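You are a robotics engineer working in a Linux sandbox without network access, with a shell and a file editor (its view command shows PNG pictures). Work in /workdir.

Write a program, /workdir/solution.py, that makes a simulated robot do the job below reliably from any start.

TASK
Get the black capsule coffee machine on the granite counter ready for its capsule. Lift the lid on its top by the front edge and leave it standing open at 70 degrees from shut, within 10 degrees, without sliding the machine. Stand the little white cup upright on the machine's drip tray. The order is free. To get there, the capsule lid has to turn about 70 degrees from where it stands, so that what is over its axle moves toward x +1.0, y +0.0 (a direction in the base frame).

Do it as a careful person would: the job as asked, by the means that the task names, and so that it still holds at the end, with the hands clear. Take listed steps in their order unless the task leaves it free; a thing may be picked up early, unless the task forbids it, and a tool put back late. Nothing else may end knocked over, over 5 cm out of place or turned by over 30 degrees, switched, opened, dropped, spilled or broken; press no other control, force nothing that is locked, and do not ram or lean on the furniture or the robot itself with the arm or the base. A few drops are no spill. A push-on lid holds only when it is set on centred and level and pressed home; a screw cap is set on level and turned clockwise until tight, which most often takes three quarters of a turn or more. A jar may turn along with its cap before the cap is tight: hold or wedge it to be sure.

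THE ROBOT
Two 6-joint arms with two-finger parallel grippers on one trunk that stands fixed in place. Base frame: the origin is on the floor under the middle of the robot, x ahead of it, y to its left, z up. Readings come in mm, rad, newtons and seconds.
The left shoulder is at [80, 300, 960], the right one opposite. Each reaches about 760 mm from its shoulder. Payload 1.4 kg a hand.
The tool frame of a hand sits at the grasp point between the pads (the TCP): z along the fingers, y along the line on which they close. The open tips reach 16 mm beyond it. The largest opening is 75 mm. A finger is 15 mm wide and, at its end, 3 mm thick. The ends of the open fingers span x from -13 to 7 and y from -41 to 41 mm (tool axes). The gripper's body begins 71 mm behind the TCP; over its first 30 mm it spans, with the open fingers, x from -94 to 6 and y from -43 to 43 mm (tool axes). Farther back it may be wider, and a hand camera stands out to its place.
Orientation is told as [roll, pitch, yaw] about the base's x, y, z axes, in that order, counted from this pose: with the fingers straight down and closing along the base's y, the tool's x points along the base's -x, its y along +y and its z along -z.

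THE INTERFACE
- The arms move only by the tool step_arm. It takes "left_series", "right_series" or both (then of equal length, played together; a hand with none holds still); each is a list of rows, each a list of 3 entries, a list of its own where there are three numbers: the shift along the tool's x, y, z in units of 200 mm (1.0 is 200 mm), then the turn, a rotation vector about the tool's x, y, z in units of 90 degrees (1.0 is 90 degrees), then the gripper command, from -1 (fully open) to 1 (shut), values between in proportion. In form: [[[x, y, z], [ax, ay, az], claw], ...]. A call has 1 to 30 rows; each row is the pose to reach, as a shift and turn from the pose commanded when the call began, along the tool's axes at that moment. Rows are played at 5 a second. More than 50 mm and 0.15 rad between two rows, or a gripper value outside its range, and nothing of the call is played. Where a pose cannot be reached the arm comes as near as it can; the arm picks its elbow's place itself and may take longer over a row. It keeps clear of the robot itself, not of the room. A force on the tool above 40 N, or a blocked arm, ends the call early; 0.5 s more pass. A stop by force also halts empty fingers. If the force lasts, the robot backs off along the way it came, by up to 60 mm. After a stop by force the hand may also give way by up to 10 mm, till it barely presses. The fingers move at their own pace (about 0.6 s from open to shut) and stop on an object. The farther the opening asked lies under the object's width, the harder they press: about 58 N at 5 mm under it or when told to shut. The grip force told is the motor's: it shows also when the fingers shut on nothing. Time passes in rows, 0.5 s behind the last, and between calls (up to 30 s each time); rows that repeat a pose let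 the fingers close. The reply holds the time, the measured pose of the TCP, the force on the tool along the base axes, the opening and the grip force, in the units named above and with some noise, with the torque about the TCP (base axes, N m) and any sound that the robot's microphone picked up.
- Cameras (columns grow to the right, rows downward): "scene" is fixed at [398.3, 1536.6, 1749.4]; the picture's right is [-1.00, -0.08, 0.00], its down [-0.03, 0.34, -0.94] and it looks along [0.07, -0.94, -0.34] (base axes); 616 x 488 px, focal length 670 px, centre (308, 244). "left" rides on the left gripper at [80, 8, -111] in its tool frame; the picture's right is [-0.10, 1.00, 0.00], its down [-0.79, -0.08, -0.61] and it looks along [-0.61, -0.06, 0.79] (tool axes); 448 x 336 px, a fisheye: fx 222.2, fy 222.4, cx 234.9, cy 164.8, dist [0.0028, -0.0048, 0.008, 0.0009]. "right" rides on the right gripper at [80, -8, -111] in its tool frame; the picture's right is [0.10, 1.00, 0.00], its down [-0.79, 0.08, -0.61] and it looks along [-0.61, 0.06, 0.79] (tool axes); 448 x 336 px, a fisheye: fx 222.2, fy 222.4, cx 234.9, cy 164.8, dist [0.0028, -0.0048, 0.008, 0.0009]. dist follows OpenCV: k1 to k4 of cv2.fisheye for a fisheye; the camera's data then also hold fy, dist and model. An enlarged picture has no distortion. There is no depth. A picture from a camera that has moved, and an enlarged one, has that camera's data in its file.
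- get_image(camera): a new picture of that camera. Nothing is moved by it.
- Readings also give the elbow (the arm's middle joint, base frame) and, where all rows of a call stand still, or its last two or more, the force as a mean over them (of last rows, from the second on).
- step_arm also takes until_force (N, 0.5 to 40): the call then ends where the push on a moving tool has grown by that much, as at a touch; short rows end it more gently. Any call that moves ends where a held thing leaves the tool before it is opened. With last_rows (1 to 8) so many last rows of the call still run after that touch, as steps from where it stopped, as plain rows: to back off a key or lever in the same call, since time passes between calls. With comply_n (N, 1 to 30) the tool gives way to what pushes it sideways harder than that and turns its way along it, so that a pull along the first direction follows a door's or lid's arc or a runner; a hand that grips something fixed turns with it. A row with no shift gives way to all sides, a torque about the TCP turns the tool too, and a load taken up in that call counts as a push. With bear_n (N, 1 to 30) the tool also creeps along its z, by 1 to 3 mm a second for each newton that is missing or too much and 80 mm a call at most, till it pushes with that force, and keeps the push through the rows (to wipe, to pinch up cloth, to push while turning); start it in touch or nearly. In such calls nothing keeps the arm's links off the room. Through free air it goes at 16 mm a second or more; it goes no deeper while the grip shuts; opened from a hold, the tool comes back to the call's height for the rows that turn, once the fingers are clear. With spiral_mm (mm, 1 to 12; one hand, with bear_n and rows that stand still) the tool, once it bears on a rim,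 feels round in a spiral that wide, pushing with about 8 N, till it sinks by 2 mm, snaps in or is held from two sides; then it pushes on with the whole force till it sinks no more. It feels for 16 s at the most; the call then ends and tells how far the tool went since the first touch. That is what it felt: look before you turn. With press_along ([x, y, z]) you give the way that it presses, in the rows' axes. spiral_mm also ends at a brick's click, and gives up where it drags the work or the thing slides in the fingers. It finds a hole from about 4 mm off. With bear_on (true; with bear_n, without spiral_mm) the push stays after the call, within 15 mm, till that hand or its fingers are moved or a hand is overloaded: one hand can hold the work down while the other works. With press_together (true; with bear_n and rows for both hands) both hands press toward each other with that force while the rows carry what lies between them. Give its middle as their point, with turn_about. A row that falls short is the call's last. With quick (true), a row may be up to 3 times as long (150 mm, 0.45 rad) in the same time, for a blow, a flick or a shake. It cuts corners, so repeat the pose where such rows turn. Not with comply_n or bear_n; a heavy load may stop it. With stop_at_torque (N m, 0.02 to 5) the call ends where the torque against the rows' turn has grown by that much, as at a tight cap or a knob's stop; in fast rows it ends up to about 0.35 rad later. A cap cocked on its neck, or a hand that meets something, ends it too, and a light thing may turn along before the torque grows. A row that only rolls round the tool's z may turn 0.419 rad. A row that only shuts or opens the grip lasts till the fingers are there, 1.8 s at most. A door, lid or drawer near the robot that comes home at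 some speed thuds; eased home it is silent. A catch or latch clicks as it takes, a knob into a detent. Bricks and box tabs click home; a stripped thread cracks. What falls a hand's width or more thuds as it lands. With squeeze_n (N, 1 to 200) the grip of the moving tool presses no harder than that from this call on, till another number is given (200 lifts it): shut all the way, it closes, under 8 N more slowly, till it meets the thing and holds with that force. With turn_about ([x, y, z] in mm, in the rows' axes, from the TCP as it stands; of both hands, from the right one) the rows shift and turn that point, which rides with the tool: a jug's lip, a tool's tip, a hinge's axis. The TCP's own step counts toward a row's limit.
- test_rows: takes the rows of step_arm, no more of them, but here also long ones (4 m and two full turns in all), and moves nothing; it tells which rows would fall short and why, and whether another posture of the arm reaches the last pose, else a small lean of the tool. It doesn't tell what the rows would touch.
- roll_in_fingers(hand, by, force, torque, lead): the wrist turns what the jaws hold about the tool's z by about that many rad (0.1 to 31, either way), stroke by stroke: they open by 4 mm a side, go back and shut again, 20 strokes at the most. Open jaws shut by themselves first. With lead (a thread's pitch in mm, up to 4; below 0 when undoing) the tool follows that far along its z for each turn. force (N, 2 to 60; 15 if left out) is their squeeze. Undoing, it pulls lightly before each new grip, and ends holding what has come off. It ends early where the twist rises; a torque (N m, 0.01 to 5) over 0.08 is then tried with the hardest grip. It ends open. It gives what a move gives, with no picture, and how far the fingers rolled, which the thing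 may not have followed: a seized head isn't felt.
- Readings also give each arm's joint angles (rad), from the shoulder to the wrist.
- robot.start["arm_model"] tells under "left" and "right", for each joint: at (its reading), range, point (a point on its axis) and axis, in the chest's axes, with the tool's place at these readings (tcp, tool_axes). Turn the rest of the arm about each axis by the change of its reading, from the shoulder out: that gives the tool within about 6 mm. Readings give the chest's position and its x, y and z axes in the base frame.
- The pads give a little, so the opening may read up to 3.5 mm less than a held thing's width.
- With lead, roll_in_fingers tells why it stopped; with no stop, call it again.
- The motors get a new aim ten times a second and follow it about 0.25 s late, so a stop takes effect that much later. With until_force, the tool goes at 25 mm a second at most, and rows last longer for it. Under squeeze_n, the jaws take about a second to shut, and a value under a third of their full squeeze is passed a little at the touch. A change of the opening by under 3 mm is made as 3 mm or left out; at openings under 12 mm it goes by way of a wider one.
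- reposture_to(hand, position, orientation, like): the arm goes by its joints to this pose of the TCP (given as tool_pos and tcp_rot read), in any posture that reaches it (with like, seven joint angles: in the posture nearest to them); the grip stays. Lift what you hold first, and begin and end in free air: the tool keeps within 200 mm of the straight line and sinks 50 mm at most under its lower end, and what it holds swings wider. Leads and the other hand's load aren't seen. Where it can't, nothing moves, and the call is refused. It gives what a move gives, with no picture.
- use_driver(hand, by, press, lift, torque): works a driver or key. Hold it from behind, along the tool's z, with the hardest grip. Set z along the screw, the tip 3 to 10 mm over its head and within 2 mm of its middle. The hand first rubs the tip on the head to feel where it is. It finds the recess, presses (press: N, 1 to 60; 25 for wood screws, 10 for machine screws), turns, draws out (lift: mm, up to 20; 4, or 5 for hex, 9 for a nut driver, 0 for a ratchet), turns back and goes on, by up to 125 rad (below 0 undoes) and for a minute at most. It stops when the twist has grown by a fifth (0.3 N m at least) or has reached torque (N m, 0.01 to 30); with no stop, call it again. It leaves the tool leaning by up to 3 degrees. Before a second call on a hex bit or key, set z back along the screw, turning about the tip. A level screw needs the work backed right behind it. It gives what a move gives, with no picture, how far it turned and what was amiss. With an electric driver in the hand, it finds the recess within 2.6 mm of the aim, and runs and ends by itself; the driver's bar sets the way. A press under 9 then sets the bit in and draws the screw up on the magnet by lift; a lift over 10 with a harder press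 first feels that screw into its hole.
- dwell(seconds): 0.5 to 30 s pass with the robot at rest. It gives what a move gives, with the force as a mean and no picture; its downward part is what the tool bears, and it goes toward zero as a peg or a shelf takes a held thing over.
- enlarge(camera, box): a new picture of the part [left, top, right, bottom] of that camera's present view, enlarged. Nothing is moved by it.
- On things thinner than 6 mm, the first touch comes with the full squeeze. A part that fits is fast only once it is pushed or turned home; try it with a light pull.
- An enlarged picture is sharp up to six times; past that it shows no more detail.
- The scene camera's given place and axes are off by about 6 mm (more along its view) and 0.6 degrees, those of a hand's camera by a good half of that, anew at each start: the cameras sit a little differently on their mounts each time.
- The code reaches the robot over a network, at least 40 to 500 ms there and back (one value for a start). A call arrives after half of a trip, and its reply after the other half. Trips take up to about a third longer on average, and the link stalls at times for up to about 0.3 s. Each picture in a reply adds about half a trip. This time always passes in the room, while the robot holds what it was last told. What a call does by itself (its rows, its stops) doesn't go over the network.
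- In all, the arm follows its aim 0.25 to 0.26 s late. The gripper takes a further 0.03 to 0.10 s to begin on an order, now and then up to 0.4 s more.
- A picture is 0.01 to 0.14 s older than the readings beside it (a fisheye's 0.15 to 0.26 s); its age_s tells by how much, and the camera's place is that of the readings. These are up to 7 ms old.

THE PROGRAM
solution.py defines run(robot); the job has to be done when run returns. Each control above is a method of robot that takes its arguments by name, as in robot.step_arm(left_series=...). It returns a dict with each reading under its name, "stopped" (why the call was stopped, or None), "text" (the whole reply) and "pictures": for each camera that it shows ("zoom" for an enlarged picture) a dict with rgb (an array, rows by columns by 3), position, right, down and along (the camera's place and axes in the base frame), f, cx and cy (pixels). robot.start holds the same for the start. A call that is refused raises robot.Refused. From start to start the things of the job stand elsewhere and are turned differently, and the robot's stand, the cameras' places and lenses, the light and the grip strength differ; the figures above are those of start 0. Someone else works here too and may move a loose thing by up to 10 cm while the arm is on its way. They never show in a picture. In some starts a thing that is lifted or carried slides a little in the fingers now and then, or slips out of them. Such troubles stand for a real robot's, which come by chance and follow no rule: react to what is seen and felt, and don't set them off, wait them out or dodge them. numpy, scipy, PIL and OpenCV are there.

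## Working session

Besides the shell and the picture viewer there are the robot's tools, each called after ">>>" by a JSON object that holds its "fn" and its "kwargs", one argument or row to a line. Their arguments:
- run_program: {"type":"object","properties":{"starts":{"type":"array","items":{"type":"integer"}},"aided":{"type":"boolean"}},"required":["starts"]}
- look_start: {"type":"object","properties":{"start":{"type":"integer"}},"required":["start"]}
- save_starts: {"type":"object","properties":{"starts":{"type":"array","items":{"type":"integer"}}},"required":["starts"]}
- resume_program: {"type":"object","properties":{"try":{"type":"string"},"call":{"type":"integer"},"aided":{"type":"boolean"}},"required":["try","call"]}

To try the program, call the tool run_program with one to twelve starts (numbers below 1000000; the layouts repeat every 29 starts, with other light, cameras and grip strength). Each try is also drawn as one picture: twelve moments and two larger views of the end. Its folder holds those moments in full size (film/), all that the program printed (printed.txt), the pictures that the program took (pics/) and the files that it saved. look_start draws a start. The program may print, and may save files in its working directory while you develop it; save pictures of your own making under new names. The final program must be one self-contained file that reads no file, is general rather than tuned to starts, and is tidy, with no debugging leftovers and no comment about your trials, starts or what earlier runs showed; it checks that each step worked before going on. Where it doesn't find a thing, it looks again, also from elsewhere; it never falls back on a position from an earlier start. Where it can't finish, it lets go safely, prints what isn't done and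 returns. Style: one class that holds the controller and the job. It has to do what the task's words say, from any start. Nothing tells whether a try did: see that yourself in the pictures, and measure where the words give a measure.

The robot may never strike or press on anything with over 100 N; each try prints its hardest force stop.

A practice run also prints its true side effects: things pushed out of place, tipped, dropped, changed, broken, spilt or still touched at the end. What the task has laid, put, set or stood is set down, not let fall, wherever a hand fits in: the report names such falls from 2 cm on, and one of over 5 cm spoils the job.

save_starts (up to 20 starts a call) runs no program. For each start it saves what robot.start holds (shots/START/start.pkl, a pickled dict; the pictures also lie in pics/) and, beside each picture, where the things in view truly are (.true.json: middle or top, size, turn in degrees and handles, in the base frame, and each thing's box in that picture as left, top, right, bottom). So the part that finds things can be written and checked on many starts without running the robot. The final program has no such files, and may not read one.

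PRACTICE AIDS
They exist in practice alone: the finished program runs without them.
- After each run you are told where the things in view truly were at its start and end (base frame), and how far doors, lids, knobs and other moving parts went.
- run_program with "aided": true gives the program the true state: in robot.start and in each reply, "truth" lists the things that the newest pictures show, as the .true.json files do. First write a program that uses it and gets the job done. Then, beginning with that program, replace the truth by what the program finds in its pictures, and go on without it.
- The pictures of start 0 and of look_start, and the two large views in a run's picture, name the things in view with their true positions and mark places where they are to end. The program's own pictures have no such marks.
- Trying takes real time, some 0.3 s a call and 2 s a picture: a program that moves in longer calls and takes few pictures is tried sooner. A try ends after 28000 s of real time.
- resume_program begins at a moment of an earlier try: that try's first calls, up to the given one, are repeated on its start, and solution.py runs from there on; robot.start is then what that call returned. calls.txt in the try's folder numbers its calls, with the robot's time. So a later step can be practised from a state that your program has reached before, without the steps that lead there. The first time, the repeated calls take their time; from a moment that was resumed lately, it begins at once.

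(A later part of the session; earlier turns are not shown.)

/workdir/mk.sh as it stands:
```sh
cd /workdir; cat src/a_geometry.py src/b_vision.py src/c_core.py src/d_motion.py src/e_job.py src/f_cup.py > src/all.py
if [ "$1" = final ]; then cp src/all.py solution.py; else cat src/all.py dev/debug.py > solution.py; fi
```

```bash
cd /workdir && cat src/e_job.py src/f_cup.py; cat dev/debug.py
```

```text
    # ---- The job: getting ready

    def get_ready(self):
        """Raise both hands, see where their cameras sit, and find the machine."""
        for hand in SIDE:
            start = self.true_pose(hand)
            above = pose([min(start[0, 3], COUNTER_EDGE - 80), start[1, 3], COUNTER_TOP + 85], start[:3, :3])
            self.slide(hand, above, stride=200)
            for turn in (0, 25, -25):
                if self.travel(hand, self.park_pose(hand) @ pose(turn=rotation([turn * DEG, 0, 0]))):
                    if self.sight(self.take_picture(hand), 'fingers'):
                        break
        self.assume('lid', 0, [0.5 * DEG])
        self.find_machine()

    def find_machine(self):
        """Look for the machine all along the counter's front, from one side after the other."""
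        guesses = [('machine', [COUNTER_EDGE + x, y, COUNTER_TOP, 0], [30, 25, 2, 7 * DEG])
                   for x in (50, 120) for y in range(-150, 401, 50)]
        for hand, y, azimuth in (('right', -200, 20), ('left', 280, -20), ('right', -120, 5), ('left', 150, 15)):
            picture = self.look(hand, pose([COUNTER_EDGE - 55, y, COUNTER_TOP + 185], aim(azimuth, 45)))
            if picture is not None and self.sight(picture, 'machine', guesses) > 0.7:
                self.known.add('machine')
                self.find_capsule(picture)
                self.look_at_machine('left', self.at_machine([-105, 120, 235], -20, 45))
                return
        raise RuntimeError('the coffee machine was not found')

    # ---- The job: the lid

    def lid_angle(self):
        return self.state[STATE['lid']][0] / DEG

    def measure_lid(self):
        """Measure how far the lid stands open, from a slanting view."""
        self.doubt('machine', [2, 2, 0, 0.4 * DEG])
        guesses = [('lid', angle * DEG, [6 * DEG]) for angle in range(2, 76, 10)]
        for position, azimuth, pitch in (([-50, -45, 255], 12, 10), ([-60, -90, 290], 25, 20), ([-50, 0, 225], 0, 5)):
            picture = self.look('left', self.at_machine(position, azimuth, pitch, -90))
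            if picture is not None and self.sight(picture, 'lid', guesses):
                return
            self.find_machine()
        raise RuntimeError('it could not be seen')

    def release_catch(self, pitch):
        """Start the lid by spreading the fingers between the machine's top and the lid's front edge.

        The catch holds harder than the machine stands, so the force has to stay within the hand.
        """
        def on_ledge(opening):
            corner = self.at_machine([PLATE_BLOCK[0] - 0.5, -4, BODY_BLOCKS[-1][4]], 0, pitch, -90)
            return corner @ pose([3, -opening / 2 - 2.5, -16])

        seat = on_ledge(38)
        if not self.look_at_machine('left', seat @ pose([0, 0, -60])):
            return
        self.grip('left', 38)
        seat = on_ledge(38)
        if self.slide('left', seat @ pose([0, 0, -7]), tolerance=1.5) < 5:
            press = self.frame('machine')[:3, :3] @ [3.5, 0, -3]
            self.slide('left', seat, [0, 0, -2])
            self.slide('left', seat, press)
            self.grip('left', 50)
            self.slide('left', on_ledge(50), press)
            for opening in (55, 59, 63, 67, 71, OPEN):
                self.grip('left', opening, rows=3)
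            if self.width('left') > OPEN - 3:
                swing = apply(self.frame('machine') @ lid_pose(19 * DEG), LOOP[-1]) - \
                    apply(self.frame('machine') @ lid_pose(5 * DEG), LOOP[-1])
                self.slide('left', pose(swing) @ on_ledge(OPEN), 3 * unit(swing), stride=20)
            else:
                self.grip('left', 50)
        self.draw_back('left', 75)
        self.assume('lid', 20 * DEG, [15 * DEG])

    def raise_lid(self):
        """Put the shut fingertips under the lid's front edge and lift it along its arc."""
        def under_edge(angle):
            spot = apply(lid_pose(angle * DEG), [PLATE_BLOCK[0] + 14, 0, PLATE_BLOCK[3] - 2])
            return self.at_machine(spot, 0, 8, -90) @ pose([3, 0, -16])

        angle = max(self.lid_angle() - 7, 4)
        entry = under_edge(angle)
        self.opening['left'] = 0.0
        if not self.travel('left', entry @ pose([0, 0, -55])):
            return
        if self.slide('left', entry @ pose([0, 0, -25]), tolerance=2.5) < 6 and self.slide('left', entry) < 10:
            for angle in np.linspace(angle, LID_GOAL, int((LID_GOAL - angle) / 7) + 2)[1:]:
                push = self.frame('machine')[:3, :3] @ about_y(angle * DEG) @ [0, 0, 3]
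                if self.slide('left', under_edge(angle), push, tolerance=2 if angle == LID_GOAL else 6) > 15:
                    break
        self.assume('lid', angle * DEG, [10 * DEG])
        self.draw_back('left', 70)

    def open_lid(self):
        """Bring the lid to its angle from wherever it stands, measuring it after every move."""
        pitches = itertools.cycle((36, 39, 34))
        for _ in range(8):
            self.measure_lid()
            if self.lid_angle() > LID_GOAL - 5:
                return
            if self.lid_angle() > 11:
                self.raise_lid()
            else:
                for view in (([-65, -50, 200], 0, 15, -60), ([-70, 0, 300], 0, 35, -82)):
                    self.look_at_machine('left', self.at_machine(*view))
                self.release_catch(next(pitches))
        raise RuntimeError('it could not be lifted far enough')

    # ---- The job: the cup

    def easy_azimuth(self, hand, point):
        """Bearing of a point from the hand's shoulder, in degrees."""
        return np.arctan2(point[1] - 300 * SIDE[hand], point[0] - 60) / DEG

    def look_for_cup(self, hand, point, azimuth):
        """Look down on a point, from as near to an azimuth as the hand gets; True if the cup is seen."""
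        easy = self.easy_azimuth(hand, point)
        for bearing in np.linspace(azimuth, easy, 4):
            for back, up, pitch in ((100, 150, 50), (150, 165, 50), (85, 115, 42)):
                tool = pose(point + about_z(bearing * DEG) @ [-back, 0, up], aim(bearing, pitch))
                picture = self.look(hand, tool, margin=10)
                if picture is not None:
                    self.sight(picture, 'machine')
                    self.find_capsule(picture)
                    return self.find_cup(picture)
        return False

    def locate_cup(self):
        """Find the cup, and look from further sides until it is plain where its handle points."""
        tray = apply(self.frame('machine'), [TRAY_MIDDLE, 0, 0])
        points = [self.frame('cup')[:3, 3]] if 'cup' in self.known else []
        points += [tray + [x, y, 0] for x, y in ((-30, -260), (60, -180), (0, -400), (0, 0), (0, 200), (100, -300))]
        for point in points:
            hand = 'right' if point[1] < tray[1] - 70 else 'left'
            if self.look_for_cup(hand, point, self.easy_azimuth(hand, point)):
                break
        else:
            raise RuntimeError('it was not seen standing anywhere')
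        for turn in (-40, 40, -20, 20, 0):
            if self.cup_on_tray() or self.handle()[1] > 10:
                break
            foot = self.frame('cup')[:3, 3]
            self.look_for_cup(hand, foot, self.easy_azimuth(hand, foot) + turn)

    def cup_on_tray(self):
        x, y, _ = apply(inverse(self.frame('machine')), self.frame('cup')[:3, 3])
        return self.cup_level > 0 and abs(x - TRAY_MIDDLE) < 17 and abs(y) < 15

    def passable(self, hold, stations, handle, margin):
        """Whether a hand can take the cup at the first station, carry it by the others and let go."""
        solids = self.obstacles(with_cup=False)
        ends = [stations[0] @ hold.view] + [station @ tool for station in (stations[0], stations[-1])
                                            for tool in (hold.entry, hold.grasp)]
        if self.room(hold.hand, ends, solids, hold.opening) < margin:
            return False
        cups = [blend(a, b, share) for a, b in zip(stations[1:], stations[2:-1]) for share in np.linspace(0, 1, 7)]
        points = np.vstack([apply(cup, cup_points(handle * DEG)) for cup in cups])
        free = distance(self.obstacles(with_cup=False, with_counter=False), points).reshape(len(cups), -1).min(1)
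        return (free.min() > min(margin - 3, free[0] - 1, free[-1] - 1) and
                self.room(hold.hand, [cup @ hold.grasp for cup in cups], solids, hold.widths[1]) > margin)

    def whim(self, hand, azimuth):
        """A cost that grows and shifts with each setback, so that the same way is not tried over and over."""
        return 8 * self.setbacks * np.sin(azimuth / 12 + 2.4 * self.setbacks + SIDE[hand])

    def plan_placing(self, start, handle, margin):
        """Hold and stations that bring the cup from a place straight onto the tray, if there are any."""
        machine, up = self.frame('machine'), pose([0, 0, CARRY_HEIGHT])
        beside = np.clip(apply(inverse(machine), start[:3, 3])[1], -110, 110)
        options = []
        for hand, azimuth, slant in itertools.product(SIDE, range(-45, 46, 5), (0, 10, 20)):
            off = angle_between(handle, azimuth)
            slack = max(55 - off, off - 157)
            if slack > margin / 2:
                cost = 25 * (hand == 'right') + slant - min(slack, 25)
                cost += abs(azimuth + 12 * SIDE[hand]) / 2 + self.whim(hand, azimuth)
                options.append((cost, hand, azimuth, -slant * SIDE[hand]))
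        for _, hand, azimuth, slant in sorted(options):
            turn = about_z((slant - azimuth) * DEG)
            reach = apply(pose(turn=turn), cup_points(handle * DEG))[:, 0].max()
            x = min(TRAY_MIDDLE - 4, BODY_BLOCKS[1][0] - 6 - reach)
            way = [[x - 12, beside, TRAY_TOP + CARRY_HEIGHT + 2], [x - 8, 0, TRAY_TOP + CARRY_HEIGHT + 2],
                   [x, 0, TRAY_TOP + CARRY_HEIGHT - 4], [x, 0, TRAY_TOP]]
            stations = [start, up @ start] + [machine @ pose(point, turn) for point in way]
            hold = side_hold(hand, azimuth)
            if self.passable(hold, stations, handle, margin):
                return hold, stations
        return None

    def plan_fetching(self, start, handle, margin):
        """Hold and stations that bring the cup to the counter's front, turned so that it can be placed."""
        foot, machine, up = start[:3, 3], self.frame('machine')[:3, 3], pose([0, 0, CARRY_HEIGHT])
        spots = [np.array([COUNTER_EDGE + 72, machine[1] + y, machine[2]]) for y in (-140, -180, -220, -270, 150)]
        solids = self.obstacles(with_cup=False)

        @functools.cache
        def reachable(point, *hold):
            hold = rim_hold(*hold)
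            tools = [pose(point) @ hold.grasp, pose(point) @ hold.view]
            return self.room(hold.hand, tools, solids, hold.opening) > margin

        @functools.cache
        def placeable(point, bearing):
            return self.plan_placing(pose(point), bearing, margin) is not None

        options = []
        for hand, side, pitch, spot in itertools.product(SIDE, (1, -1), (42, 37, 32, 27), spots):
            easy = self.easy_azimuth(hand, foot), self.easy_azimuth(hand, spot)
            for pick, drop in itertools.product(range(-70, 81, 10), repeat=2):
                final = handle + drop - pick
                error = min(angle_between(final, -10) - 15, angle_between(final, 170))
                slack = angle_between(handle, pick + 90 * side)
                if error < 25 and slack > 45 + margin:
                    cost = (abs(pick - easy[0]) + abs(drop - easy[1])) / 3 + max(error, 0) + 2 * (42 - pitch)
                    cost += np.linalg.norm(spot - foot) / 15 + abs(spot[1] - machine[1]) / 10 - min(slack, 90) / 3
                    options.append((cost + self.whim(hand, pick), hand, side, pitch, tuple(spot), pick, drop))
        for _, hand, side, pitch, spot, pick, drop in sorted(options):
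            if reachable(tuple(foot), hand, pick, pitch, side) and reachable(spot, hand, drop, pitch, side):
                hold, end = rim_hold(hand, pick, pitch, side), pose(spot, about_z((drop - pick) * DEG))
                stations = [start, up @ start, up @ end, end]
                if placeable(spot, handle + drop - pick) and self.passable(hold, stations, handle, margin):
                    return hold, stations
        return None

    def plan_move(self):
        start, handle = self.frame('cup'), self.handle()[0] / DEG
        for margin in (12, 7, 3):
            plan = self.plan_placing(start, handle, margin) or self.plan_fetching(start, handle, margin)
            if plan:
                return plan
        raise RuntimeError('there is no room to take hold of it')

    def holds_cup(self, hold):
        return hold.widths[0] < self.width(hold.hand) < hold.widths[1]

    def move_cup(self, hold, stations):
        """Take the cup and carry it by the stations; True if it was set down at the last one."""
        hand = hold.hand
        self.park(OTHER[hand])
        self.opening[hand] = hold.opening
        if not self.travel(hand, stations[0] @ hold.view):
            return False
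        if not self.cup_stands_at(self.take_picture(hand), stations[0][:3, 3]):
            print('The cup is no longer where it stood.')
            return False
        start, self.grasp = self.frame('cup'), hold.grasp
        if self.slide(hand, start @ hold.entry, tolerance=2, stride=100) > 6:
            return False
        try:
            if self.slide(hand, start @ hold.grasp, tolerance=2.5, stride=24) > 6:
                return False
            self.grip(hand, 0, rows=5)
            self.grasp = inverse(start) @ self.true_pose(hand)
            return all(self.carry(hold, station) for station in stations[1:-1])
        finally:
            self.let_go(hold)

    def carry(self, hold, station):
        """Bring the held cup to a station, making up for any sliding in the fingers; False if that fails.

        Over the tray the strides are short, so that a touch is felt before it pushes the machine.
        """
        hand, former = hold.hand, self.true_pose(hold.hand)
        pace = dict(stride=16, lag=8) if self.over_tray(station) else {}
        while self.holds_cup(hold) and self.grasp[2, 3] < CUP_HEIGHT + 3:
            arrived = self.slide(hand, station @ self.grasp, CUP_WEIGHT, tolerance=4, **pace) < 12
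            if not self.holds_cup(hold):
                break
            if not arrived:
                print('The cup has met something.')
                self.slide(hand, former, CUP_WEIGHT)
                return False
            sunk = self.cup_sunk_by(self.take_picture(hand))
            if sunk < 6:
                return True
            print(f'The cup has slid {sunk:.0f} mm down in the fingers.')
            self.grasp = pose([0, 0, sunk]) @ self.grasp
        print('The fingers have no firm hold on the cup.')
        return False

    def over_tray(self, foot):
        x, y, _ = apply(inverse(self.frame('machine')), foot[:3, 3])
        return 0 < x < BODY_BLOCKS[1][0] and abs(y) < BODY_BLOCKS[0][2]

    def let_go(self, hold):
        """Lower the cup in small steps until it holds the hand up, then open and draw back."""
        hand = hold.hand
        foot = self.true_pose(hand) @ inverse(self.grasp)
        upright = about_z(np.arctan2(foot[1, 0], foot[0, 0]))
        self.cup_level = TRAY_TOP * self.over_tray(foot)
        if self.holds_cup(hold):
            level, slid = self.frame('cup')[2, 3], max(0, self.grasp[2, 3] - hold.grasp[2, 3])
            for height in np.arange(foot[2, 3] - 4, level - 12 - slid, -4):
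                goal = pose([*foot[:2, 3], height], upright) @ self.grasp
                self.slide(hand, goal, CUP_WEIGHT)
                if self.true_pose(hand)[2, 3] - goal[2, 3] > (4.5 if height < level + 3 else 9):
                    break
        self.grip(hand, hold.opening, rows=4)
        tool = self.true_pose(hand)
        self.slide(hand, tool @ inverse(hold.grasp) @ hold.entry, stride=24)
        self.assume('cup', (tool @ inverse(self.grasp))[:2, 3], [6, 6])
        self.handle_votes[:] = 0

    def place_cup(self):
        """Look, plan and move, until the cup is seen standing in the middle of the tray."""
        for _ in range(12):
            self.locate_cup()
            if self.cup_on_tray():
                return
            hold, stations = self.plan_move()
            view = self.at_machine([-80, 0, 130], -10 * SIDE[hold.hand], 35)
            if self.over_tray(stations[-1]) and not self.look_at_machine(hold.hand, view):
                self.find_machine()
            self.look_for_cup(hold.hand, stations[0][:3, 3], hold.azimuth)
            if self.handle()[1] < 6 - 2 * self.setbacks or not self.move_cup(*self.plan_move()):
                self.setbacks += 1
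        raise RuntimeError('it did not come to stand there')

    # ---- The job as a whole

    def attempt(self, step):
        """Carry out a step; returns what kept it from being done, or None."""
        try:
            step()
        except (RuntimeError, self.robot.Refused) as trouble:
            return str(trouble)
        return None

    def withdraw(self):
        for hand in SIDE:
            self.park(hand)

    def work(self):
        try:
            lid_trouble = cup_trouble = self.attempt(self.get_ready)
            if 'machine' in self.known:
                stood = self.frame('machine')
                self.attempt(self.open_lid)
                cup_trouble = self.attempt(self.place_cup)
                lid_trouble = self.attempt(self.open_lid)
                if gap(stood, self.frame('machine'))[0] > 20:
                    print('Not as asked: the machine has slid.')
            self.attempt(self.withdraw)
        except HandCaught as trouble:
            lid_trouble, cup_trouble = trouble, None if self.cup_on_tray() else trouble
        print(f'Not done: opening the lid ({lid_trouble}).' if lid_trouble else
              f'The lid stands open at {self.lid_angle():.0f} degrees.')
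        print(f'Not done: standing the cup on the tray ({cup_trouble}).' if cup_trouble else
              'The cup stands on the drip tray.')


def run(robot):
    CoffeeJob(robot).work()


import pickle, time
np.set_printoptions(precision=1, suppress=True, linewidth=220)
LOG = []
PICS = False
import builtins
DBG = []
def print(*a):
    line = ' '.join(str(x) for x in a); DBG.append(line)
    if not line.startswith('   '): builtins.print(line)
def _wrap(name, show):
    f = getattr(CoffeeJob, name)
    def g(self, *a, **k):
        r = f(self, *a, **k); show(self, r, *a, **k); return r
    setattr(CoffeeJob, name, g)
def _m(J, T): return (inverse(J.frame('machine')) @ T)[:3, 3] if 'machine' in J.known else T[:3, 3]
def _pic(J, p, hand):
    if 0 < J.width(hand) < 70 and J.opening[hand] == 0: print('   pic', len(LOG))
    LOG.append(dict(p, state=J.state.copy(), cov=J.covariance.copy(), level=J.cup_level, fits=[], home=J.home, mount=J.mount, t=J.readings['time_s']))
def _sight(J, r, p, thing, guesses=()):
    LOG[-1]['fits'].append((thing, r, J.state.copy(), J.cup_level))
    x = J.state
    print('   sight', len(LOG) - 1, p['hand'][0], thing, round(r, 2), 'OK' if r else 'REJ', {'cup': x[41:43], 'fingers': x[STATE[p['hand']]][12:15]}.get(thing, np.r_[x[36:39], x[39:41] / DEG]))
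def _slide(J, r, hand, goal, force=(0, 0, 0), **k):
    print('   slide', hand[0], _m(J, goal), 'err', J.true_pose(hand)[:3, 3] - goal[:3, 3], round(r, 1), 'F', np.array(J.readings[hand + '_ft_force']), 'w', J.width(hand), 't', J.readings['time_s'])
def _travel(J, r, hand, goal):
    if not r: print('   TRAVEL FAILED', hand, _m(J, goal), np.degrees(J.joints_for(hand, goal)))
def _grip(J, r, hand, opening, **k):
    if opening == 0 and PICS: J.take_picture(hand)
    print('   grip', hand[0], opening, J.width(hand), J.readings[hand + '_gripper_force'], _m(J, J.true_pose(hand)), 'F', np.array(J.readings[hand + '_ft_force']))
def _send(J, r, hand, *a, **k):
    x = [l for l in J.readings['text'].split('\n') if not l.startswith(('left_', 'right_', 'time_s', 'chest', 'left joints', 'right joints', 'stops so far'))]
    if x: print('   TEXT', x)
def _cup(J, r, p, *a):
    print('   find_cup', r, round(float(J.cup_scores(p, J.frame('cup')[None, :3, 3])[0]), 2), 'handle', np.array(J.handle()) / [DEG, 1])
def _caps(J, r, p): print('   capsule', J.capsule)
def _plan(J, r):
    hold, st = r
    print('   PLAN', hold.hand, 'az', hold.azimuth, 'open', hold.opening, 'grasp', hold.grasp[:3, 3], 'pitch', round(np.degrees(np.arcsin(-hold.grasp[2, 2]))), 'from', st[0][:3, 3], 'to', st[-1][:3, 3], 'turn', round(np.degrees(np.arctan2(st[-1][1, 0], st[-1][0, 0]))), 'handle', np.array(J.handle()) / [DEG, 1])
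def _ml(J, r): print('   LID', round(J.lid_angle(), 1))
def _sunk(J, r, p): print('   sunk', r)
def _fo(J, r, hand, path, force=(0, 0, 0)):
    if force is CUP_WEIGHT: print('      stride', _m(J, J.true_pose(hand)), J.true_pose(hand)[:3, 3] - J.true_pose(hand, path[-1])[:3, 3], J.width(hand))
def _sa(J, r, *a): print('   stands_at', r)
for n, f in dict(cup_sunk_by=_sunk, follow=_fo, measure_lid=_ml, cup_stands_at=_sa, plan_move=_plan, take_picture=_pic, sight=_sight, slide=_slide, travel=_travel, grip=_grip, send=_send, find_cup=_cup, find_capsule=_caps).items(): _wrap(n, f)
MOVES = []
_send0 = CoffeeJob.send
def _send1(J, hand, commands, **k):
    c0, m0 = joint_angles(hand, J.command[hand]), J.motors(hand)
    r = _send0(J, hand, commands, **k)
    import sys
    f = sys._getframe(); names = []
    while f: names.append(f.f_code.co_name); f = f.f_back
    MOVES.append(dict(hand=hand, c0=c0, m0=m0, cs=[joint_angles(hand, c) for c in commands], m1=J.motors(hand), ok=r, names=names, t=J.readings['time_s'], w=J.width(hand)))
    return r
CoffeeJob.send = _send1
def run(robot):
    J = CoffeeJob(robot)
    try: J.work()
    finally:
        for h in SIDE: print('   cal', h, np.degrees(J.state[STATE[h]][:6]), J.state[STATE[h]][6:15])
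        pickle.dump(LOG, open('log.pkl', 'wb')); pickle.dump(MOVES, open('moves.pkl', 'wb')); open('dbg.txt', 'w').write('\n'.join(DBG) + '\n')
```

```bash
cd /workdir && ls runs | tail -15; ls runs/036*65* ; head -75 runs/036*65*/dbg.txt | cut -c1-200
```

```text
033_start25
034_start25
035_start13
035_start25
035_start28
036_start41
036_start42
036_start44
036_start45
036_start47
036_start50
036_start53
036_start56
036_start62
036_start65
calls.txt
dbg.txt
film.png
log.pkl
moves.pkl
printed.txt
solution.py
   slide l [ 370.   301.5 1000. ] err [-0.6  0.2 -1.1] 1.3 F [ 1.9 -0.1 -0.1] w 75.0 t 3.6
   sight 0 l fingers 0.66 OK [-2.7  3.7  1.5]
   slide r [ 370.  -299.5 1000. ] err [ 0.6 -0.4 -2.2] 2.3 F [-0.3 -0.2 -2.9] w 75.0 t 12.1
   sight 1 r fingers 0.67 OK [-2.7  5.   2.1]
   sight 2 r machine 0.91 OK [522.4 195.3 915.7  -2.3   0.1]
   capsule [ 671.6 -111.6]
   sight 3 l machine 0.95 OK [504.  199.4 916.2   0.3   0.1]
   sight 4 l lid 0.81 OK [504.  199.3 916.1   0.2   0.1]
   LID 0.1
   sight 5 l machine 0.73 OK [503.7 199.  916.    0.2   0.2]
   sight 6 l machine 0.73 OK [505.4 198.3 916.   -0.3   0.1]
   sight 7 l machine 0.75 OK [505.2 198.7 915.9  -0.2   0. ]
   grip l 38 38.0 0.2 [  4.8  -8.  268.1] F [-2.4 -0.3 -2.1]
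   slide l [ 49.   -7.  235.9] err [-0.4  1.3 -4.8] 5.0 F [-0.3  0.7 -0.8] w 38.0 t 52.2
   slide l [-11.6  -6.2 275.8] err [-0.8  0.1 -3.2] 3.3 F [-0.2  2.1 -2.9] w 38.0 t 55.3
   sight 8 l lid 0.79 OK [505.9 198.5 915.9  -0.4   0. ]
   LID 0.0
   sight 9 l machine 0.74 OK [505.4 198.6 915.9  -0.4   0.1]
   sight 10 l machine 0.74 OK [505.9 198.4 916.   -0.4   0. ]
   sight 11 l machine 0.75 OK [505.5 198.7 915.9  -0.3  -0. ]
   grip l 38 38.0 0.2 [  9.4  -7.5 270.7] F [-2.8 -0.1 -2.7]
   slide l [ 50.7  -7.  236.2] err [-0.6 -0.5  0.2] 0.8 F [ 2.4 -0.1 -1.1] w 38.0 t 72.7
   slide l [ 56.1  -7.  231.8] err [-1.5 -0.2  0.6] 1.7 F [-0.2  0.4  3.1] w 38.0 t 73.5
   slide l [ 56.1  -7.  231.8] err [ 0.4  0.8 -2.3] 2.5 F [-3.4 -0.1  1.6] w 38.0 t 74.2
   grip l 50 49.9 0.1 [ 59.1  -6.2 233.6] F [-1.2 -0.5  1.1]
   slide l [ 59.9  -7.  236.4] err [ 0.4  0.7 -2. ] 2.1 F [-1.1  0.   1.3] w 50.1 t 76.0
   grip l 55 54.9 0.0 [ 61.6  -5.8 236.3] F [-4.8 -0.1 -1. ]
   grip l 59 57.9 0.0 [ 61.4  -5.9 237. ] F [-5.2  0.8  0.6]
   grip l 63 61.6 0.0 [ 59.6  -6.5 238.2] F [-1.9  0.6  3. ]
   grip l 67 65.3 0.0 [ 57.   -6.8 239.2] F [-7.4  0.5  0.5]
   grip l 71 70.9 0.1 [ 59.4  -6.8 241.3] F [-1.9 -0.3  2.7]
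   grip l 75.0 74.6 0.1 [ 60.3  -7.  242.7] F [-3.8  0.   1.9]
   slide l [ 95.4  -7.  264.7] err [0.7 0.2 4.4] 4.4 F [ 1.1 -1.4  1.8] w 74.9 t 87.2
   slide l [ 37.2  -6.7 315.5] err [-0.8  0.4 -0.8] 1.2 F [ 1.1  0.5 -0.7] w 74.9 t 90.3
   sight 12 l lid 0.87 OK [506.9 198.  915.9  -0.3  25.3]
   LID 25.3
   slide l [ 31.1  -3.  238.5] err [-0.7 -0.1 -2.3] 2.4 F [-6.5 -0.3 -2.1] w 0.0 t 100.3
   slide l [ 55.9  -3.  235. ] err [-0.2 -0.2 -0. ] 0.3 F [-6.9  0.  -3.7] w 0.0 t 101.7
   slide l [ 58.8  -3.  244.5] err [1.2 0.7 3.1] 3.4 F [-6.5  2.2 -3.9] w 0.0 t 102.6
   slide l [ 62.7  -3.  253.6] err [ 0.4  0.2 -1. ] 1.1 F [-5.4  0.6 -3.2] w 0.0 t 103.4
   slide l [ 67.6  -3.  262.2] err [ 0.1  0.1 -1.4] 1.4 F [-8.5  0.4 -5.1] w 0.0 t 104.4
   slide l [ 73.5  -3.  270.1] err [ 0.1  0.1 -1.2] 1.3 F [-6.7  0.3 -4.5] w 0.0 t 105.3
   slide l [ 80.2  -3.  277.4] err [-0.7  0.3  1.1] 1.3 F [-4.9  0.5 -3.7] w 0.0 t 106.3
   slide l [ 87.7  -3.  283.9] err [-0.4 -0.   1.1] 1.2 F [-6.3  0.  -4.3] w 0.0 t 107.3
   slide l [ 95.9  -3.  289.4] err [-0.1  0.2  1.6] 1.6 F [-5.1  0.3 -3.3] w 0.0 t 108.2
   slide l [104.7  -3.  294.1] err [-0.6  0.3  1.2] 1.3 F [-8.   0.2 -4.3] w 0.0 t 109.2
   slide l [ 34.7  -2.8 304.5] err [-0.2 -0.3  0.4] 0.6 F [2.8 1.1 2.9] w 0.0 t 112.2
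   sight 13 l lid 0.82 OK [507.5 198.5 915.9  -0.3  68.6]
   LID 68.6
   sight 14 r machine 0.9 OK [507.2 199.2 916.    0.   68.6]
   capsule [ 662. -102.]
   sight 14 r cup 0.96 OK [505.7 -68.2]
   find_cup True 0.94 handle [315.    7.9]
   sight 15 r machine 0.85 OK [506.1 199.5 916.    0.1  68.5]
   capsule [ 662. -102.]
   sight 15 r cup 0.98 OK [506.1 -69.1]
   find_cup True 0.96 handle [315.    7.9]
   sight 16 r machine 0.87 OK [505.5 199.6 915.9   0.2  68.4]
   capsule [ 662.8 -104.4]
   sight 16 r cup 0.92 OK [505.6 -68.6]
   find_cup True 0.94 handle [315.  20.]
   PLAN left az -15 open 75.0 grasp [-4.8  1.3 33. ] pitch 12 from [505.6 -68.6 915.9] to [553.5 199.8 932.9] turn 15 handle [315.  20.]
   sight 17 l machine 0.83 OK [505.9 199.5 915.9   0.1  68.4]
   sight 18 l machine 0.79 OK [505.6 199.8 915.9   0.1  68.5]
   capsule [661.4 -96.3]
   sight 18 l cup 0.92 OK [505.6 -68.5]
   find_cup True 0.89 handle [315.   20.5]
   PLAN left az -15 open 75.0 grasp [-4.8  1.3 33. ] pitch 12 from [505.6 -68.5 915.8] to [553.7 200.  932.8] turn 15 handle [315.   20.5]
   sight 19 l cup 0.85 OK [505.8 -67.4]
   find_cup True 0.81 handle [315.   20.5]
   stands_at True
   slide l [ -56.6 -252.2   46. ] err [-1.  -1.3 -0.9] 1.9 F [-1.3  3.1  1.7] w 74.8 t 152.0
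   slide l [  -5.4 -266.    33. ] err [ 0.9 -0.   0.7] 1.1 F [-3.2  2.6  1.3] w 74.8 t 155.1
   grip l 0 60.2 57.3 [  -4.6 -266.2   33.5] F [-2.1  2.5  1.2]
      stride [  -7.  -265.7   37.5] [ -2.3   1.5 -10. ] 60.2
```

```bash
cd /workdir && head -90 runs/036*65*/calls.txt | cut -c1-150; cat dev/sum.py
```

```text
1 3.6 s step_arm
2 8.3 s step_arm
3 8.4 s get_image
4 12.1 s step_arm
5 16.7 s step_arm
6 16.8 s get_image
7 19.9 s step_arm
8 19.9 s get_image
9 26.8 s step_arm
10 30.6 s step_arm
11 30.6 s get_image
12 36.2 s step_arm
13 36.2 s get_image
14 39.6 s step_arm
15 39.7 s get_image
16 43.0 s step_arm
17 43.0 s get_image
18 45.1 s step_arm
19 45.1 s get_image
20 46.4 s step_arm
21 47.8 s step_arm
22 49.0 s step_arm
23 49.8 s step_arm
24 50.5 s step_arm
25 51.4 s step_arm
26 52.2 s step_arm
27 53.7 s step_arm
28 55.3 s step_arm
29 58.1 s step_arm
30 58.2 s get_image
31 61.4 s step_arm
32 61.4 s get_image
33 64.8 s step_arm
34 64.8 s get_image
35 67.1 s step_arm
36 67.2 s get_image
37 68.7 s step_arm
38 70.0 s step_arm
39 71.2 s step_arm
40 71.9 s step_arm
41 72.7 s step_arm
42 73.5 s step_arm
43 74.2 s step_arm
44 75.2 s step_arm
45 76.0 s step_arm
46 77.3 s step_arm
47 78.5 s step_arm
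48 79.9 s step_arm
49 81.3 s step_arm
50 82.7 s step_arm
51 84.2 s step_arm
52 85.2 s step_arm
53 86.2 s step_arm
54 87.2 s step_arm
55 88.8 s step_arm
56 90.3 s step_arm
57 95.3 s step_arm
58 95.4 s get_image
59 98.7 s step_arm
60 100.3 s step_arm
61 101.7 s step_arm
62 102.6 s step_arm
63 103.4 s step_arm
64 104.4 s step_arm
65 105.3 s step_arm
66 106.3 s step_arm
67 107.3 s step_arm
68 108.2 s step_arm
69 109.2 s step_arm
70 110.8 s step_arm
71 112.2 s step_arm
72 114.3 s step_arm
73 114.4 s get_image
74 119.6 s step_arm
75 123.6 s step_arm
76 123.7 s get_image
77 127.0 s step_arm
78 127.0 s get_image
79 131.7 s step_arm
80 131.7 s get_image
81 137.5 s step_arm
82 140.5 s step_arm
83 140.6 s get_image
84 144.7 s step_arm
85 144.7 s get_image
86 147.9 s step_arm
87 148.0 s get_image
88 151.2 s step_arm
89 152.0 s step_arm
90 153.2 s step_arm
# one line per try from dbg.txt
import sys,glob,re
for d in sorted(glob.glob(f'/workdir/runs/{sys.argv[1]}_start*'),key=lambda d:(d.split('/')[-1][:3],int(d.split('start')[1]))):
    try: T=open(d+'/dbg.txt').read()
    except Exception: print(d,'no dbg'); continue
    print(d.split('/')[-1],'lid',re.findall(r'LID (\S+)',T),'grips',[(h,w) for h,w in re.findall(r'grip (\w) 0 (\S+)',T)],'rej',re.findall(r'sight (\d+ \w \w+) \S+ REJ',T),'pics',len(re.findall('sight',T)),[l[:60] for l in T.split('\n') if l and not l.startswith('   ') and not l.startswith(('The lid stands open','The cup stands on'))]+re.findall('TRAVEL FAILED.{30}',T))
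```

```bash
cd /workdir && printf 'def run(robot):\n    robot.get_image(camera="scene")\n' > solution.py
```

```text
(no output)
```

>>> {"fn": "resume_program", "kwargs": {
  "try": "036_start65",
  "call": 36
}}

```text
start 65: the program ran to its end; ended at 67 s after 1 calls; force stops 0; side effects: none; picture: runs/037_start65/film.png
truly, at the start (base frame, mm): capsule lid middle [608.0, 200.0, 1139.0], turned to -0.0 degrees (shut 0.0, open 75.0); espresso cup middle [513.0, -77.0, 944.0], turned -43.0 degrees; coffee machine drip tray top [557.0, 200.0, 932.0], turned -90.0 degrees; washer program dial middle [476.0, -392.0, 805.0], turned to -0.0 degrees (shut 0.0, open 310.0); detergent drawer middle [545.0, -215.0, 795.0], slid to 0.0 (shut 0.0, open 150.0); washer hot wash button middle [484.0, -502.0, 772.0], slid to -0.0 (shut 0.0, open 2.0); espresso button middle [541.0, 236.0, 1102.0], slid to -0.0 (shut 0.0, open 2.0); washer fast spin button middle [484.0, -550.0, 772.0], slid to -0.0 (shut 0.0, open 2.0); long coffee button middle [541.0, 164.0, 1102.0], slid to -0.0 (shut 0.0, open 2.0); capsule coffee machine middle [667.0, 200.0, 1017.0], turned -90.0 degrees; washer extra rinse button middle [484.0, -598.0, 772.0], slid to -0.0 (shut 0.0, open 2.0); mild roast capsule middle [670.0, -100.0, 928.0], turned 0.0 degrees; utensil drawer middle [694.0, 125.0, 784.0], slid to 0.0 (shut 0.0, open 440.0); washer power button middle [484.0, -662.0, 830.0], slid to -0.0 (shut 0.0, open 2.0); washer start button middle [484.0, -662.0, 785.0], slid to -0.0 (shut 0.0, open 2.0); water tank middle [780.0, 200.0, 1012.0], turned -90.0 degrees
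truly, at the end (base frame, mm): capsule lid middle [608.0, 200.0, 1139.0], turned to -0.0 degrees (shut 0.0, open 75.0); espresso cup middle [513.0, -77.0, 944.0], turned -43.0 degrees; coffee machine drip tray top [557.0, 200.0, 932.0], turned -90.0 degrees; long coffee button middle [541.0, 164.0, 1102.0], slid to -0.0 (shut 0.0, open 2.0); espresso button middle [541.0, 236.0, 1102.0], slid to -0.0 (shut 0.0, open 2.0); capsule coffee machine middle [667.0, 200.0, 1017.0], turned -90.0 degrees; washer program dial middle [476.0, -392.0, 805.0], turned to -0.0 degrees (shut 0.0, open 310.0); water tank middle [780.0, 200.0, 1012.0], turned -90.0 degrees; detergent drawer middle [545.0, -215.0, 795.0], slid to 0.0 (shut 0.0, open 150.0); mild roast capsule middle [670.0, -100.0, 928.0], turned 0.0 degrees; coffee machine cord middle [854.0, 121.0, 949.0]; utensil drawer middle [694.0, 125.0, 784.0], slid to 0.0 (shut 0.0, open 440.0)
truly, parts that move: capsule lid turns from 0 (shut) to 75 (open) degrees: -0 at the start, -0 to -0 on the way, -0 at the end; washer program dial turns from 0 (shut) to 310 (open) degrees: -0 at the start, -0 to -0 on the way, -0 at the end; detergent drawer slides from 0 (shut) to 150 (open) mm: 0 at the start, 0 to 0 on the way, 0 at the end; washer hot wash button slides from 0 (shut) to 2 (open) mm: -0 at the start, -0 to -0 on the way, -0 at the end; espresso button slides from 0 (shut) to 2 (open) mm: -0 at the start, -0 to -0 on the way, -0 at the end; washer fast spin button slides from 0 (shut) to 2 (open) mm: -0 at the start, -0 to -0 on the way, -0 at the end; long coffee button slides from 0 (shut) to 2 (open) mm: -0 at the start, -0 to -0 on the way, -0 at the end; washer extra rinse button slides from 0 (shut) to 2 (open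) mm: -0 at the start, -0 to -0 on the way, -0 at the end
```

>>> {"fn": "resume_program", "kwargs": {
  "try": "036_start65",
  "call": 46
}}

```text
start 65: the program ran to its end; ended at 77 s after 1 calls; force stops 0; side effects: espresso is still touched; espresso lid is still touched; picture: runs/038_start65/film.png
truly, at the start (base frame, mm): capsule lid middle [608.0, 200.0, 1139.0], turned to -0.0 degrees (shut 0.0, open 75.0); espresso cup middle [513.0, -77.0, 944.0], turned -43.0 degrees; coffee machine drip tray top [557.0, 200.0, 932.0], turned -90.0 degrees; washer program dial middle [476.0, -392.0, 805.0], turned to -0.0 degrees (shut 0.0, open 310.0); detergent drawer middle [545.0, -215.0, 795.0], slid to 0.0 (shut 0.0, open 150.0); washer hot wash button middle [484.0, -502.0, 772.0], slid to -0.0 (shut 0.0, open 2.0); espresso button middle [541.0, 236.0, 1102.0], slid to -0.0 (shut 0.0, open 2.0); washer fast spin button middle [484.0, -550.0, 772.0], slid to -0.0 (shut 0.0, open 2.0); long coffee button middle [541.0, 164.0, 1102.0], slid to -0.0 (shut 0.0, open 2.0); capsule coffee machine middle [667.0, 200.0, 1017.0], turned -90.0 degrees; washer extra rinse button middle [484.0, -598.0, 772.0], slid to -0.0 (shut 0.0, open 2.0); mild roast capsule middle [670.0, -100.0, 928.0], turned 0.0 degrees; utensil drawer middle [694.0, 125.0, 784.0], slid to 0.0 (shut 0.0, open 440.0); washer power button middle [484.0, -662.0, 830.0], slid to -0.0 (shut 0.0, open 2.0); washer start button middle [484.0, -662.0, 785.0], slid to -0.0 (shut 0.0, open 2.0); water tank middle [780.0, 200.0, 1012.0], turned -90.0 degrees
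truly, at the end (base frame, mm): capsule lid middle [608.0, 200.0, 1139.0], turned to -0.0 degrees (shut 0.0, open 75.0); espresso cup middle [513.0, -77.0, 944.0], turned -43.0 degrees; coffee machine drip tray top [557.0, 200.0, 932.0], turned -90.0 degrees; long coffee button middle [541.0, 164.0, 1102.0], slid to -0.0 (shut 0.0, open 2.0); espresso button middle [541.0, 236.0, 1102.0], slid to -0.0 (shut 0.0, open 2.0); capsule coffee machine middle [667.0, 200.0, 1017.0], turned -90.0 degrees; water tank middle [780.0, 200.0, 1012.0], turned -90.0 degrees; washer program dial middle [476.0, -392.0, 805.0], turned to -0.0 degrees (shut 0.0, open 310.0); coffee machine cord middle [854.0, 121.0, 949.0]; detergent drawer middle [545.0, -215.0, 795.0], slid to 0.0 (shut 0.0, open 150.0); mild roast capsule middle [670.0, -100.0, 928.0], turned 0.0 degrees; juicer speed dial middle [938.0, 198.0, 1020.0], turned to 0.0 degrees (shut 0.0, open 100.0); utensil drawer middle [694.0, 125.0, 784.0], slid to 0.0 (shut 0.0, open 440.0); juicer locking arm middle [1010.0, 201.0, 1186.0], turned to 0.0 degrees (shut 0.0, open 70.0)
truly, parts that move: capsule lid turns from 0 (shut) to 75 (open) degrees: -0 at the start, -0 to -0 on the way, -0 at the end; washer program dial turns from 0 (shut) to 310 (open) degrees: -0 at the start, -0 to -0 on the way, -0 at the end; detergent drawer slides from 0 (shut) to 150 (open) mm: 0 at the start, 0 to 0 on the way, 0 at the end; washer hot wash button slides from 0 (shut) to 2 (open) mm: -0 at the start, -0 to -0 on the way, -0 at the end; espresso button slides from 0 (shut) to 2 (open) mm: -0 at the start, -0 to -0 on the way, -0 at the end; washer fast spin button slides from 0 (shut) to 2 (open) mm: -0 at the start, -0 to -0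 on the way, -0 at the end; long coffee button slides from 0 (shut) to 2 (open) mm: -0 at the start, -0 to -0 on the way, -0 at the end; washer extra rinse button slides from 0 (shut) to 2 (open) mm: -0 at the start, -0 to -0 on the way, -0 at the end
```

>>> {"fn": "resume_program", "kwargs": {
  "try": "036_start65",
  "call": 56
}}

```text
start 65: the program ran to its end; ended at 90 s after 1 calls; force stops 0; side effects: none; picture: runs/039_start65/film.png
truly, at the start (base frame, mm): capsule lid middle [608.0, 200.0, 1139.0], turned to -0.0 degrees (shut 0.0, open 75.0); espresso cup middle [513.0, -77.0, 944.0], turned -43.0 degrees; coffee machine drip tray top [557.0, 200.0, 932.0], turned -90.0 degrees; washer program dial middle [476.0, -392.0, 805.0], turned to -0.0 degrees (shut 0.0, open 310.0); detergent drawer middle [545.0, -215.0, 795.0], slid to 0.0 (shut 0.0, open 150.0); washer hot wash button middle [484.0, -502.0, 772.0], slid to -0.0 (shut 0.0, open 2.0); espresso button middle [541.0, 236.0, 1102.0], slid to -0.0 (shut 0.0, open 2.0); washer fast spin button middle [484.0, -550.0, 772.0], slid to -0.0 (shut 0.0, open 2.0); long coffee button middle [541.0, 164.0, 1102.0], slid to -0.0 (shut 0.0, open 2.0); capsule coffee machine middle [667.0, 200.0, 1017.0], turned -90.0 degrees; washer extra rinse button middle [484.0, -598.0, 772.0], slid to -0.0 (shut 0.0, open 2.0); mild roast capsule middle [670.0, -100.0, 928.0], turned 0.0 degrees; utensil drawer middle [694.0, 125.0, 784.0], slid to 0.0 (shut 0.0, open 440.0); washer power button middle [484.0, -662.0, 830.0], slid to -0.0 (shut 0.0, open 2.0); washer start button middle [484.0, -662.0, 785.0], slid to -0.0 (shut 0.0, open 2.0); water tank middle [780.0, 200.0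, 1012.0], turned -90.0 degrees
truly, at the end (base frame, mm): capsule lid middle [619.0, 199.0, 1161.0], turned to 25.2 degrees (shut 0.0, open 75.0); espresso cup middle [513.0, -77.0, 944.0], turned -43.0 degrees; coffee machine drip tray top [559.0, 199.0, 932.0], turned -90.0 degrees; long coffee button middle [543.0, 163.0, 1102.0], slid to -0.0 (shut 0.0, open 2.0); espresso button middle [542.0, 235.0, 1102.0], slid to -0.0 (shut 0.0, open 2.0); capsule coffee machine middle [668.0, 199.0, 1017.0], turned -90.0 degrees; washer program dial middle [476.0, -392.0, 805.0], turned to -0.0 degrees (shut 0.0, open 310.0); water tank middle [781.0, 200.0, 1012.0], turned -90.0 degrees; detergent drawer middle [545.0, -215.0, 795.0], slid to 0.0 (shut 0.0, open 150.0); mild roast capsule middle [670.0, -100.0, 928.0], turned 0.0 degrees; coffee machine cord middle [855.0, 121.0, 949.0]
truly, parts that move: capsule lid turns from 0 (shut) to 75 (open) degrees: -0 at the start, -0 to 25.2 on the way, 25.2 at the end; washer program dial turns from 0 (shut) to 310 (open) degrees: -0 at the start, -0 to -0 on the way, -0 at the end; detergent drawer slides from 0 (shut) to 150 (open) mm: 0 at the start, 0 to 0 on the way, 0 at the end; washer hot wash button slides from 0 (shut) to 2 (open) mm: -0 at the start, -0 to -0 on the way, -0 at the end; espresso button slides from 0 (shut) to 2 (open) mm: -0 at the start, -0 to -0 on the way, -0 at the end; washer fast spin button slides from 0 (shut) to 2 (open) mm: -0 at the start, -0 to -0 on the way, -0 at the end; long coffee button slides from 0 (shut) to 2 (open) mm: -0 at the start, -0 to -0 on the way, -0 at the end; washer extra rinse button slides from 0 (shut) to 2 (open) mm: -0 at the start, -0 to -0 on the way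, -0 at the end
```

>>> {"fn": "resume_program", "kwargs": {
  "try": "036_start65",
  "call": 49
}}

```text
start 65: the program ran to its end; ended at 81 s after 1 calls; force stops 0; side effects: espresso is still touched; espresso lid is still touched; picture: runs/040_start65/film.png
truly, at the start (base frame, mm): capsule lid middle [608.0, 200.0, 1139.0], turned to -0.0 degrees (shut 0.0, open 75.0); espresso cup middle [513.0, -77.0, 944.0], turned -43.0 degrees; coffee machine drip tray top [557.0, 200.0, 932.0], turned -90.0 degrees; washer program dial middle [476.0, -392.0, 805.0], turned to -0.0 degrees (shut 0.0, open 310.0); detergent drawer middle [545.0, -215.0, 795.0], slid to 0.0 (shut 0.0, open 150.0); washer hot wash button middle [484.0, -502.0, 772.0], slid to -0.0 (shut 0.0, open 2.0); espresso button middle [541.0, 236.0, 1102.0], slid to -0.0 (shut 0.0, open 2.0); washer fast spin button middle [484.0, -550.0, 772.0], slid to -0.0 (shut 0.0, open 2.0); long coffee button middle [541.0, 164.0, 1102.0], slid to -0.0 (shut 0.0, open 2.0); capsule coffee machine middle [667.0, 200.0, 1017.0], turned -90.0 degrees; washer extra rinse button middle [484.0, -598.0, 772.0], slid to -0.0 (shut 0.0, open 2.0); mild roast capsule middle [670.0, -100.0, 928.0], turned 0.0 degrees; utensil drawer middle [694.0, 125.0, 784.0], slid to 0.0 (shut 0.0, open 440.0); washer power button middle [484.0, -662.0, 830.0], slid to -0.0 (shut 0.0, open 2.0); washer start button middle [484.0, -662.0, 785.0], slid to -0.0 (shut 0.0, open 2.0); water tank middle [780.0, 200.0, 1012.0], turned -90.0 degrees
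truly, at the end (base frame, mm): capsule lid middle [609.0, 199.0, 1139.0], turned to 0.1 degrees (shut 0.0, open 75.0); espresso cup middle [513.0, -77.0, 944.0], turned -43.0 degrees; coffee machine drip tray top [559.0, 199.0, 932.0], turned -90.0 degrees; long coffee button middle [543.0, 163.0, 1102.0], slid to -0.0 (shut 0.0, open 2.0); espresso button middle [542.0, 235.0, 1102.0], slid to -0.0 (shut 0.0, open 2.0); capsule coffee machine middle [668.0, 200.0, 1017.0], turned -90.0 degrees; water tank middle [781.0, 200.0, 1012.0], turned -90.0 degrees; washer program dial middle [476.0, -392.0, 805.0], turned to -0.0 degrees (shut 0.0, open 310.0); coffee machine cord middle [855.0, 121.0, 949.0]; detergent drawer middle [545.0, -215.0, 795.0], slid to 0.0 (shut 0.0, open 150.0); mild roast capsule middle [670.0, -100.0, 928.0], turned 0.0 degrees; juicer speed dial middle [938.0, 198.0, 1020.0], turned to 0.0 degrees (shut 0.0, open 100.0); utensil drawer middle [694.0, 125.0, 784.0], slid to 0.0 (shut 0.0, open 440.0)
truly, parts that move: capsule lid turns from 0 (shut) to 75 (open) degrees: -0 at the start, -0 to 0.1 on the way, 0.1 at the end; washer program dial turns from 0 (shut) to 310 (open) degrees: -0 at the start, -0 to -0 on the way, -0 at the end; detergent drawer slides from 0 (shut) to 150 (open) mm: 0 at the start, 0 to 0 on the way, 0 at the end; washer hot wash button slides from 0 (shut) to 2 (open) mm: -0 at the start, -0 to -0 on the way, -0 at the end; espresso button slides from 0 (shut) to 2 (open) mm: -0 at the start, -0 to -0 on the way, -0 at the end; washer fast spin button slides from 0 (shut) to 2 (open) mm: -0 at the start, -0 to -0 on the way, -0 at the end; long coffee button slides from 0 (shut) to 2 (open) mm: -0 at the start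, -0 to -0 on the way, -0 at the end; washer extra rinse button slides from 0 (shut) to 2 (open) mm: -0 at the start, -0 to -0 on the way, -0 at the end
```

>>> {"fn": "resume_program", "kwargs": {
  "try": "036_start65",
  "call": 51
}}

```text
start 65: the program ran to its end; ended at 84 s after 1 calls; force stops 0; side effects: espresso is still touched; espresso lid is still touched; picture: runs/041_start65/film.png
truly, at the start (base frame, mm): capsule lid middle [608.0, 200.0, 1139.0], turned to -0.0 degrees (shut 0.0, open 75.0); espresso cup middle [513.0, -77.0, 944.0], turned -43.0 degrees; coffee machine drip tray top [557.0, 200.0, 932.0], turned -90.0 degrees; washer program dial middle [476.0, -392.0, 805.0], turned to -0.0 degrees (shut 0.0, open 310.0); detergent drawer middle [545.0, -215.0, 795.0], slid to 0.0 (shut 0.0, open 150.0); washer hot wash button middle [484.0, -502.0, 772.0], slid to -0.0 (shut 0.0, open 2.0); espresso button middle [541.0, 236.0, 1102.0], slid to -0.0 (shut 0.0, open 2.0); washer fast spin button middle [484.0, -550.0, 772.0], slid to -0.0 (shut 0.0, open 2.0); long coffee button middle [541.0, 164.0, 1102.0], slid to -0.0 (shut 0.0, open 2.0); capsule coffee machine middle [667.0, 200.0, 1017.0], turned -90.0 degrees; washer extra rinse button middle [484.0, -598.0, 772.0], slid to -0.0 (shut 0.0, open 2.0); mild roast capsule middle [670.0, -100.0, 928.0], turned 0.0 degrees; utensil drawer middle [694.0, 125.0, 784.0], slid to 0.0 (shut 0.0, open 440.0); washer power button middle [484.0, -662.0, 830.0], slid to -0.0 (shut 0.0, open 2.0); washer start button middle [484.0, -662.0, 785.0], slid to -0.0 (shut 0.0, open 2.0); water tank middle [780.0, 200.0, 1012.0], turned -90.0 degrees
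truly, at the end (base frame, mm): capsule lid middle [610.0, 199.0, 1143.0], turned to 4.0 degrees (shut 0.0, open 75.0); espresso cup middle [513.0, -77.0, 944.0], turned -43.0 degrees; coffee machine drip tray top [559.0, 199.0, 932.0], turned -90.0 degrees; long coffee button middle [543.0, 163.0, 1102.0], slid to -0.0 (shut 0.0, open 2.0); espresso button middle [542.0, 235.0, 1102.0], slid to -0.0 (shut 0.0, open 2.0); capsule coffee machine middle [668.0, 199.0, 1017.0], turned -90.0 degrees; water tank middle [781.0, 200.0, 1012.0], turned -90.0 degrees; washer program dial middle [476.0, -392.0, 805.0], turned to -0.0 degrees (shut 0.0, open 310.0); coffee machine cord middle [855.0, 121.0, 949.0]; detergent drawer middle [545.0, -215.0, 795.0], slid to 0.0 (shut 0.0, open 150.0); mild roast capsule middle [670.0, -100.0, 928.0], turned 0.0 degrees; juicer speed dial middle [938.0, 198.0, 1020.0], turned to 0.0 degrees (shut 0.0, open 100.0); utensil drawer middle [694.0, 125.0, 784.0], slid to 0.0 (shut 0.0, open 440.0); juicer locking arm middle [1010.0, 201.0, 1186.0], turned to 0.0 degrees (shut 0.0, open 70.0)
truly, parts that move: capsule lid turns from 0 (shut) to 75 (open) degrees: -0 at the start, -0 to 4 on the way, 4 at the end; washer program dial turns from 0 (shut) to 310 (open) degrees: -0 at the start, -0 to -0 on the way, -0 at the end; detergent drawer slides from 0 (shut) to 150 (open) mm: 0 at the start, 0 to 0 on the way, 0 at the end; washer hot wash button slides from 0 (shut) to 2 (open) mm: -0 at the start, -0 to -0 on the way, -0 at the end; espresso button slides from 0 (shut) to 2 (open) mm: -0 at the start, -0 to -0 on the way, -0 at the end; washer fast spin button slides from 0 (shut) to 2 (open) mm: -0 at the start, -0 to -0 on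 the way, -0 at the end; long coffee button slides from 0 (shut) to 2 (open) mm: -0 at the start, -0 to -0 on the way, -0 at the end; washer extra rinse button slides from 0 (shut) to 2 (open) mm: -0 at the start, -0 to -0 on the way, -0 at the end
```

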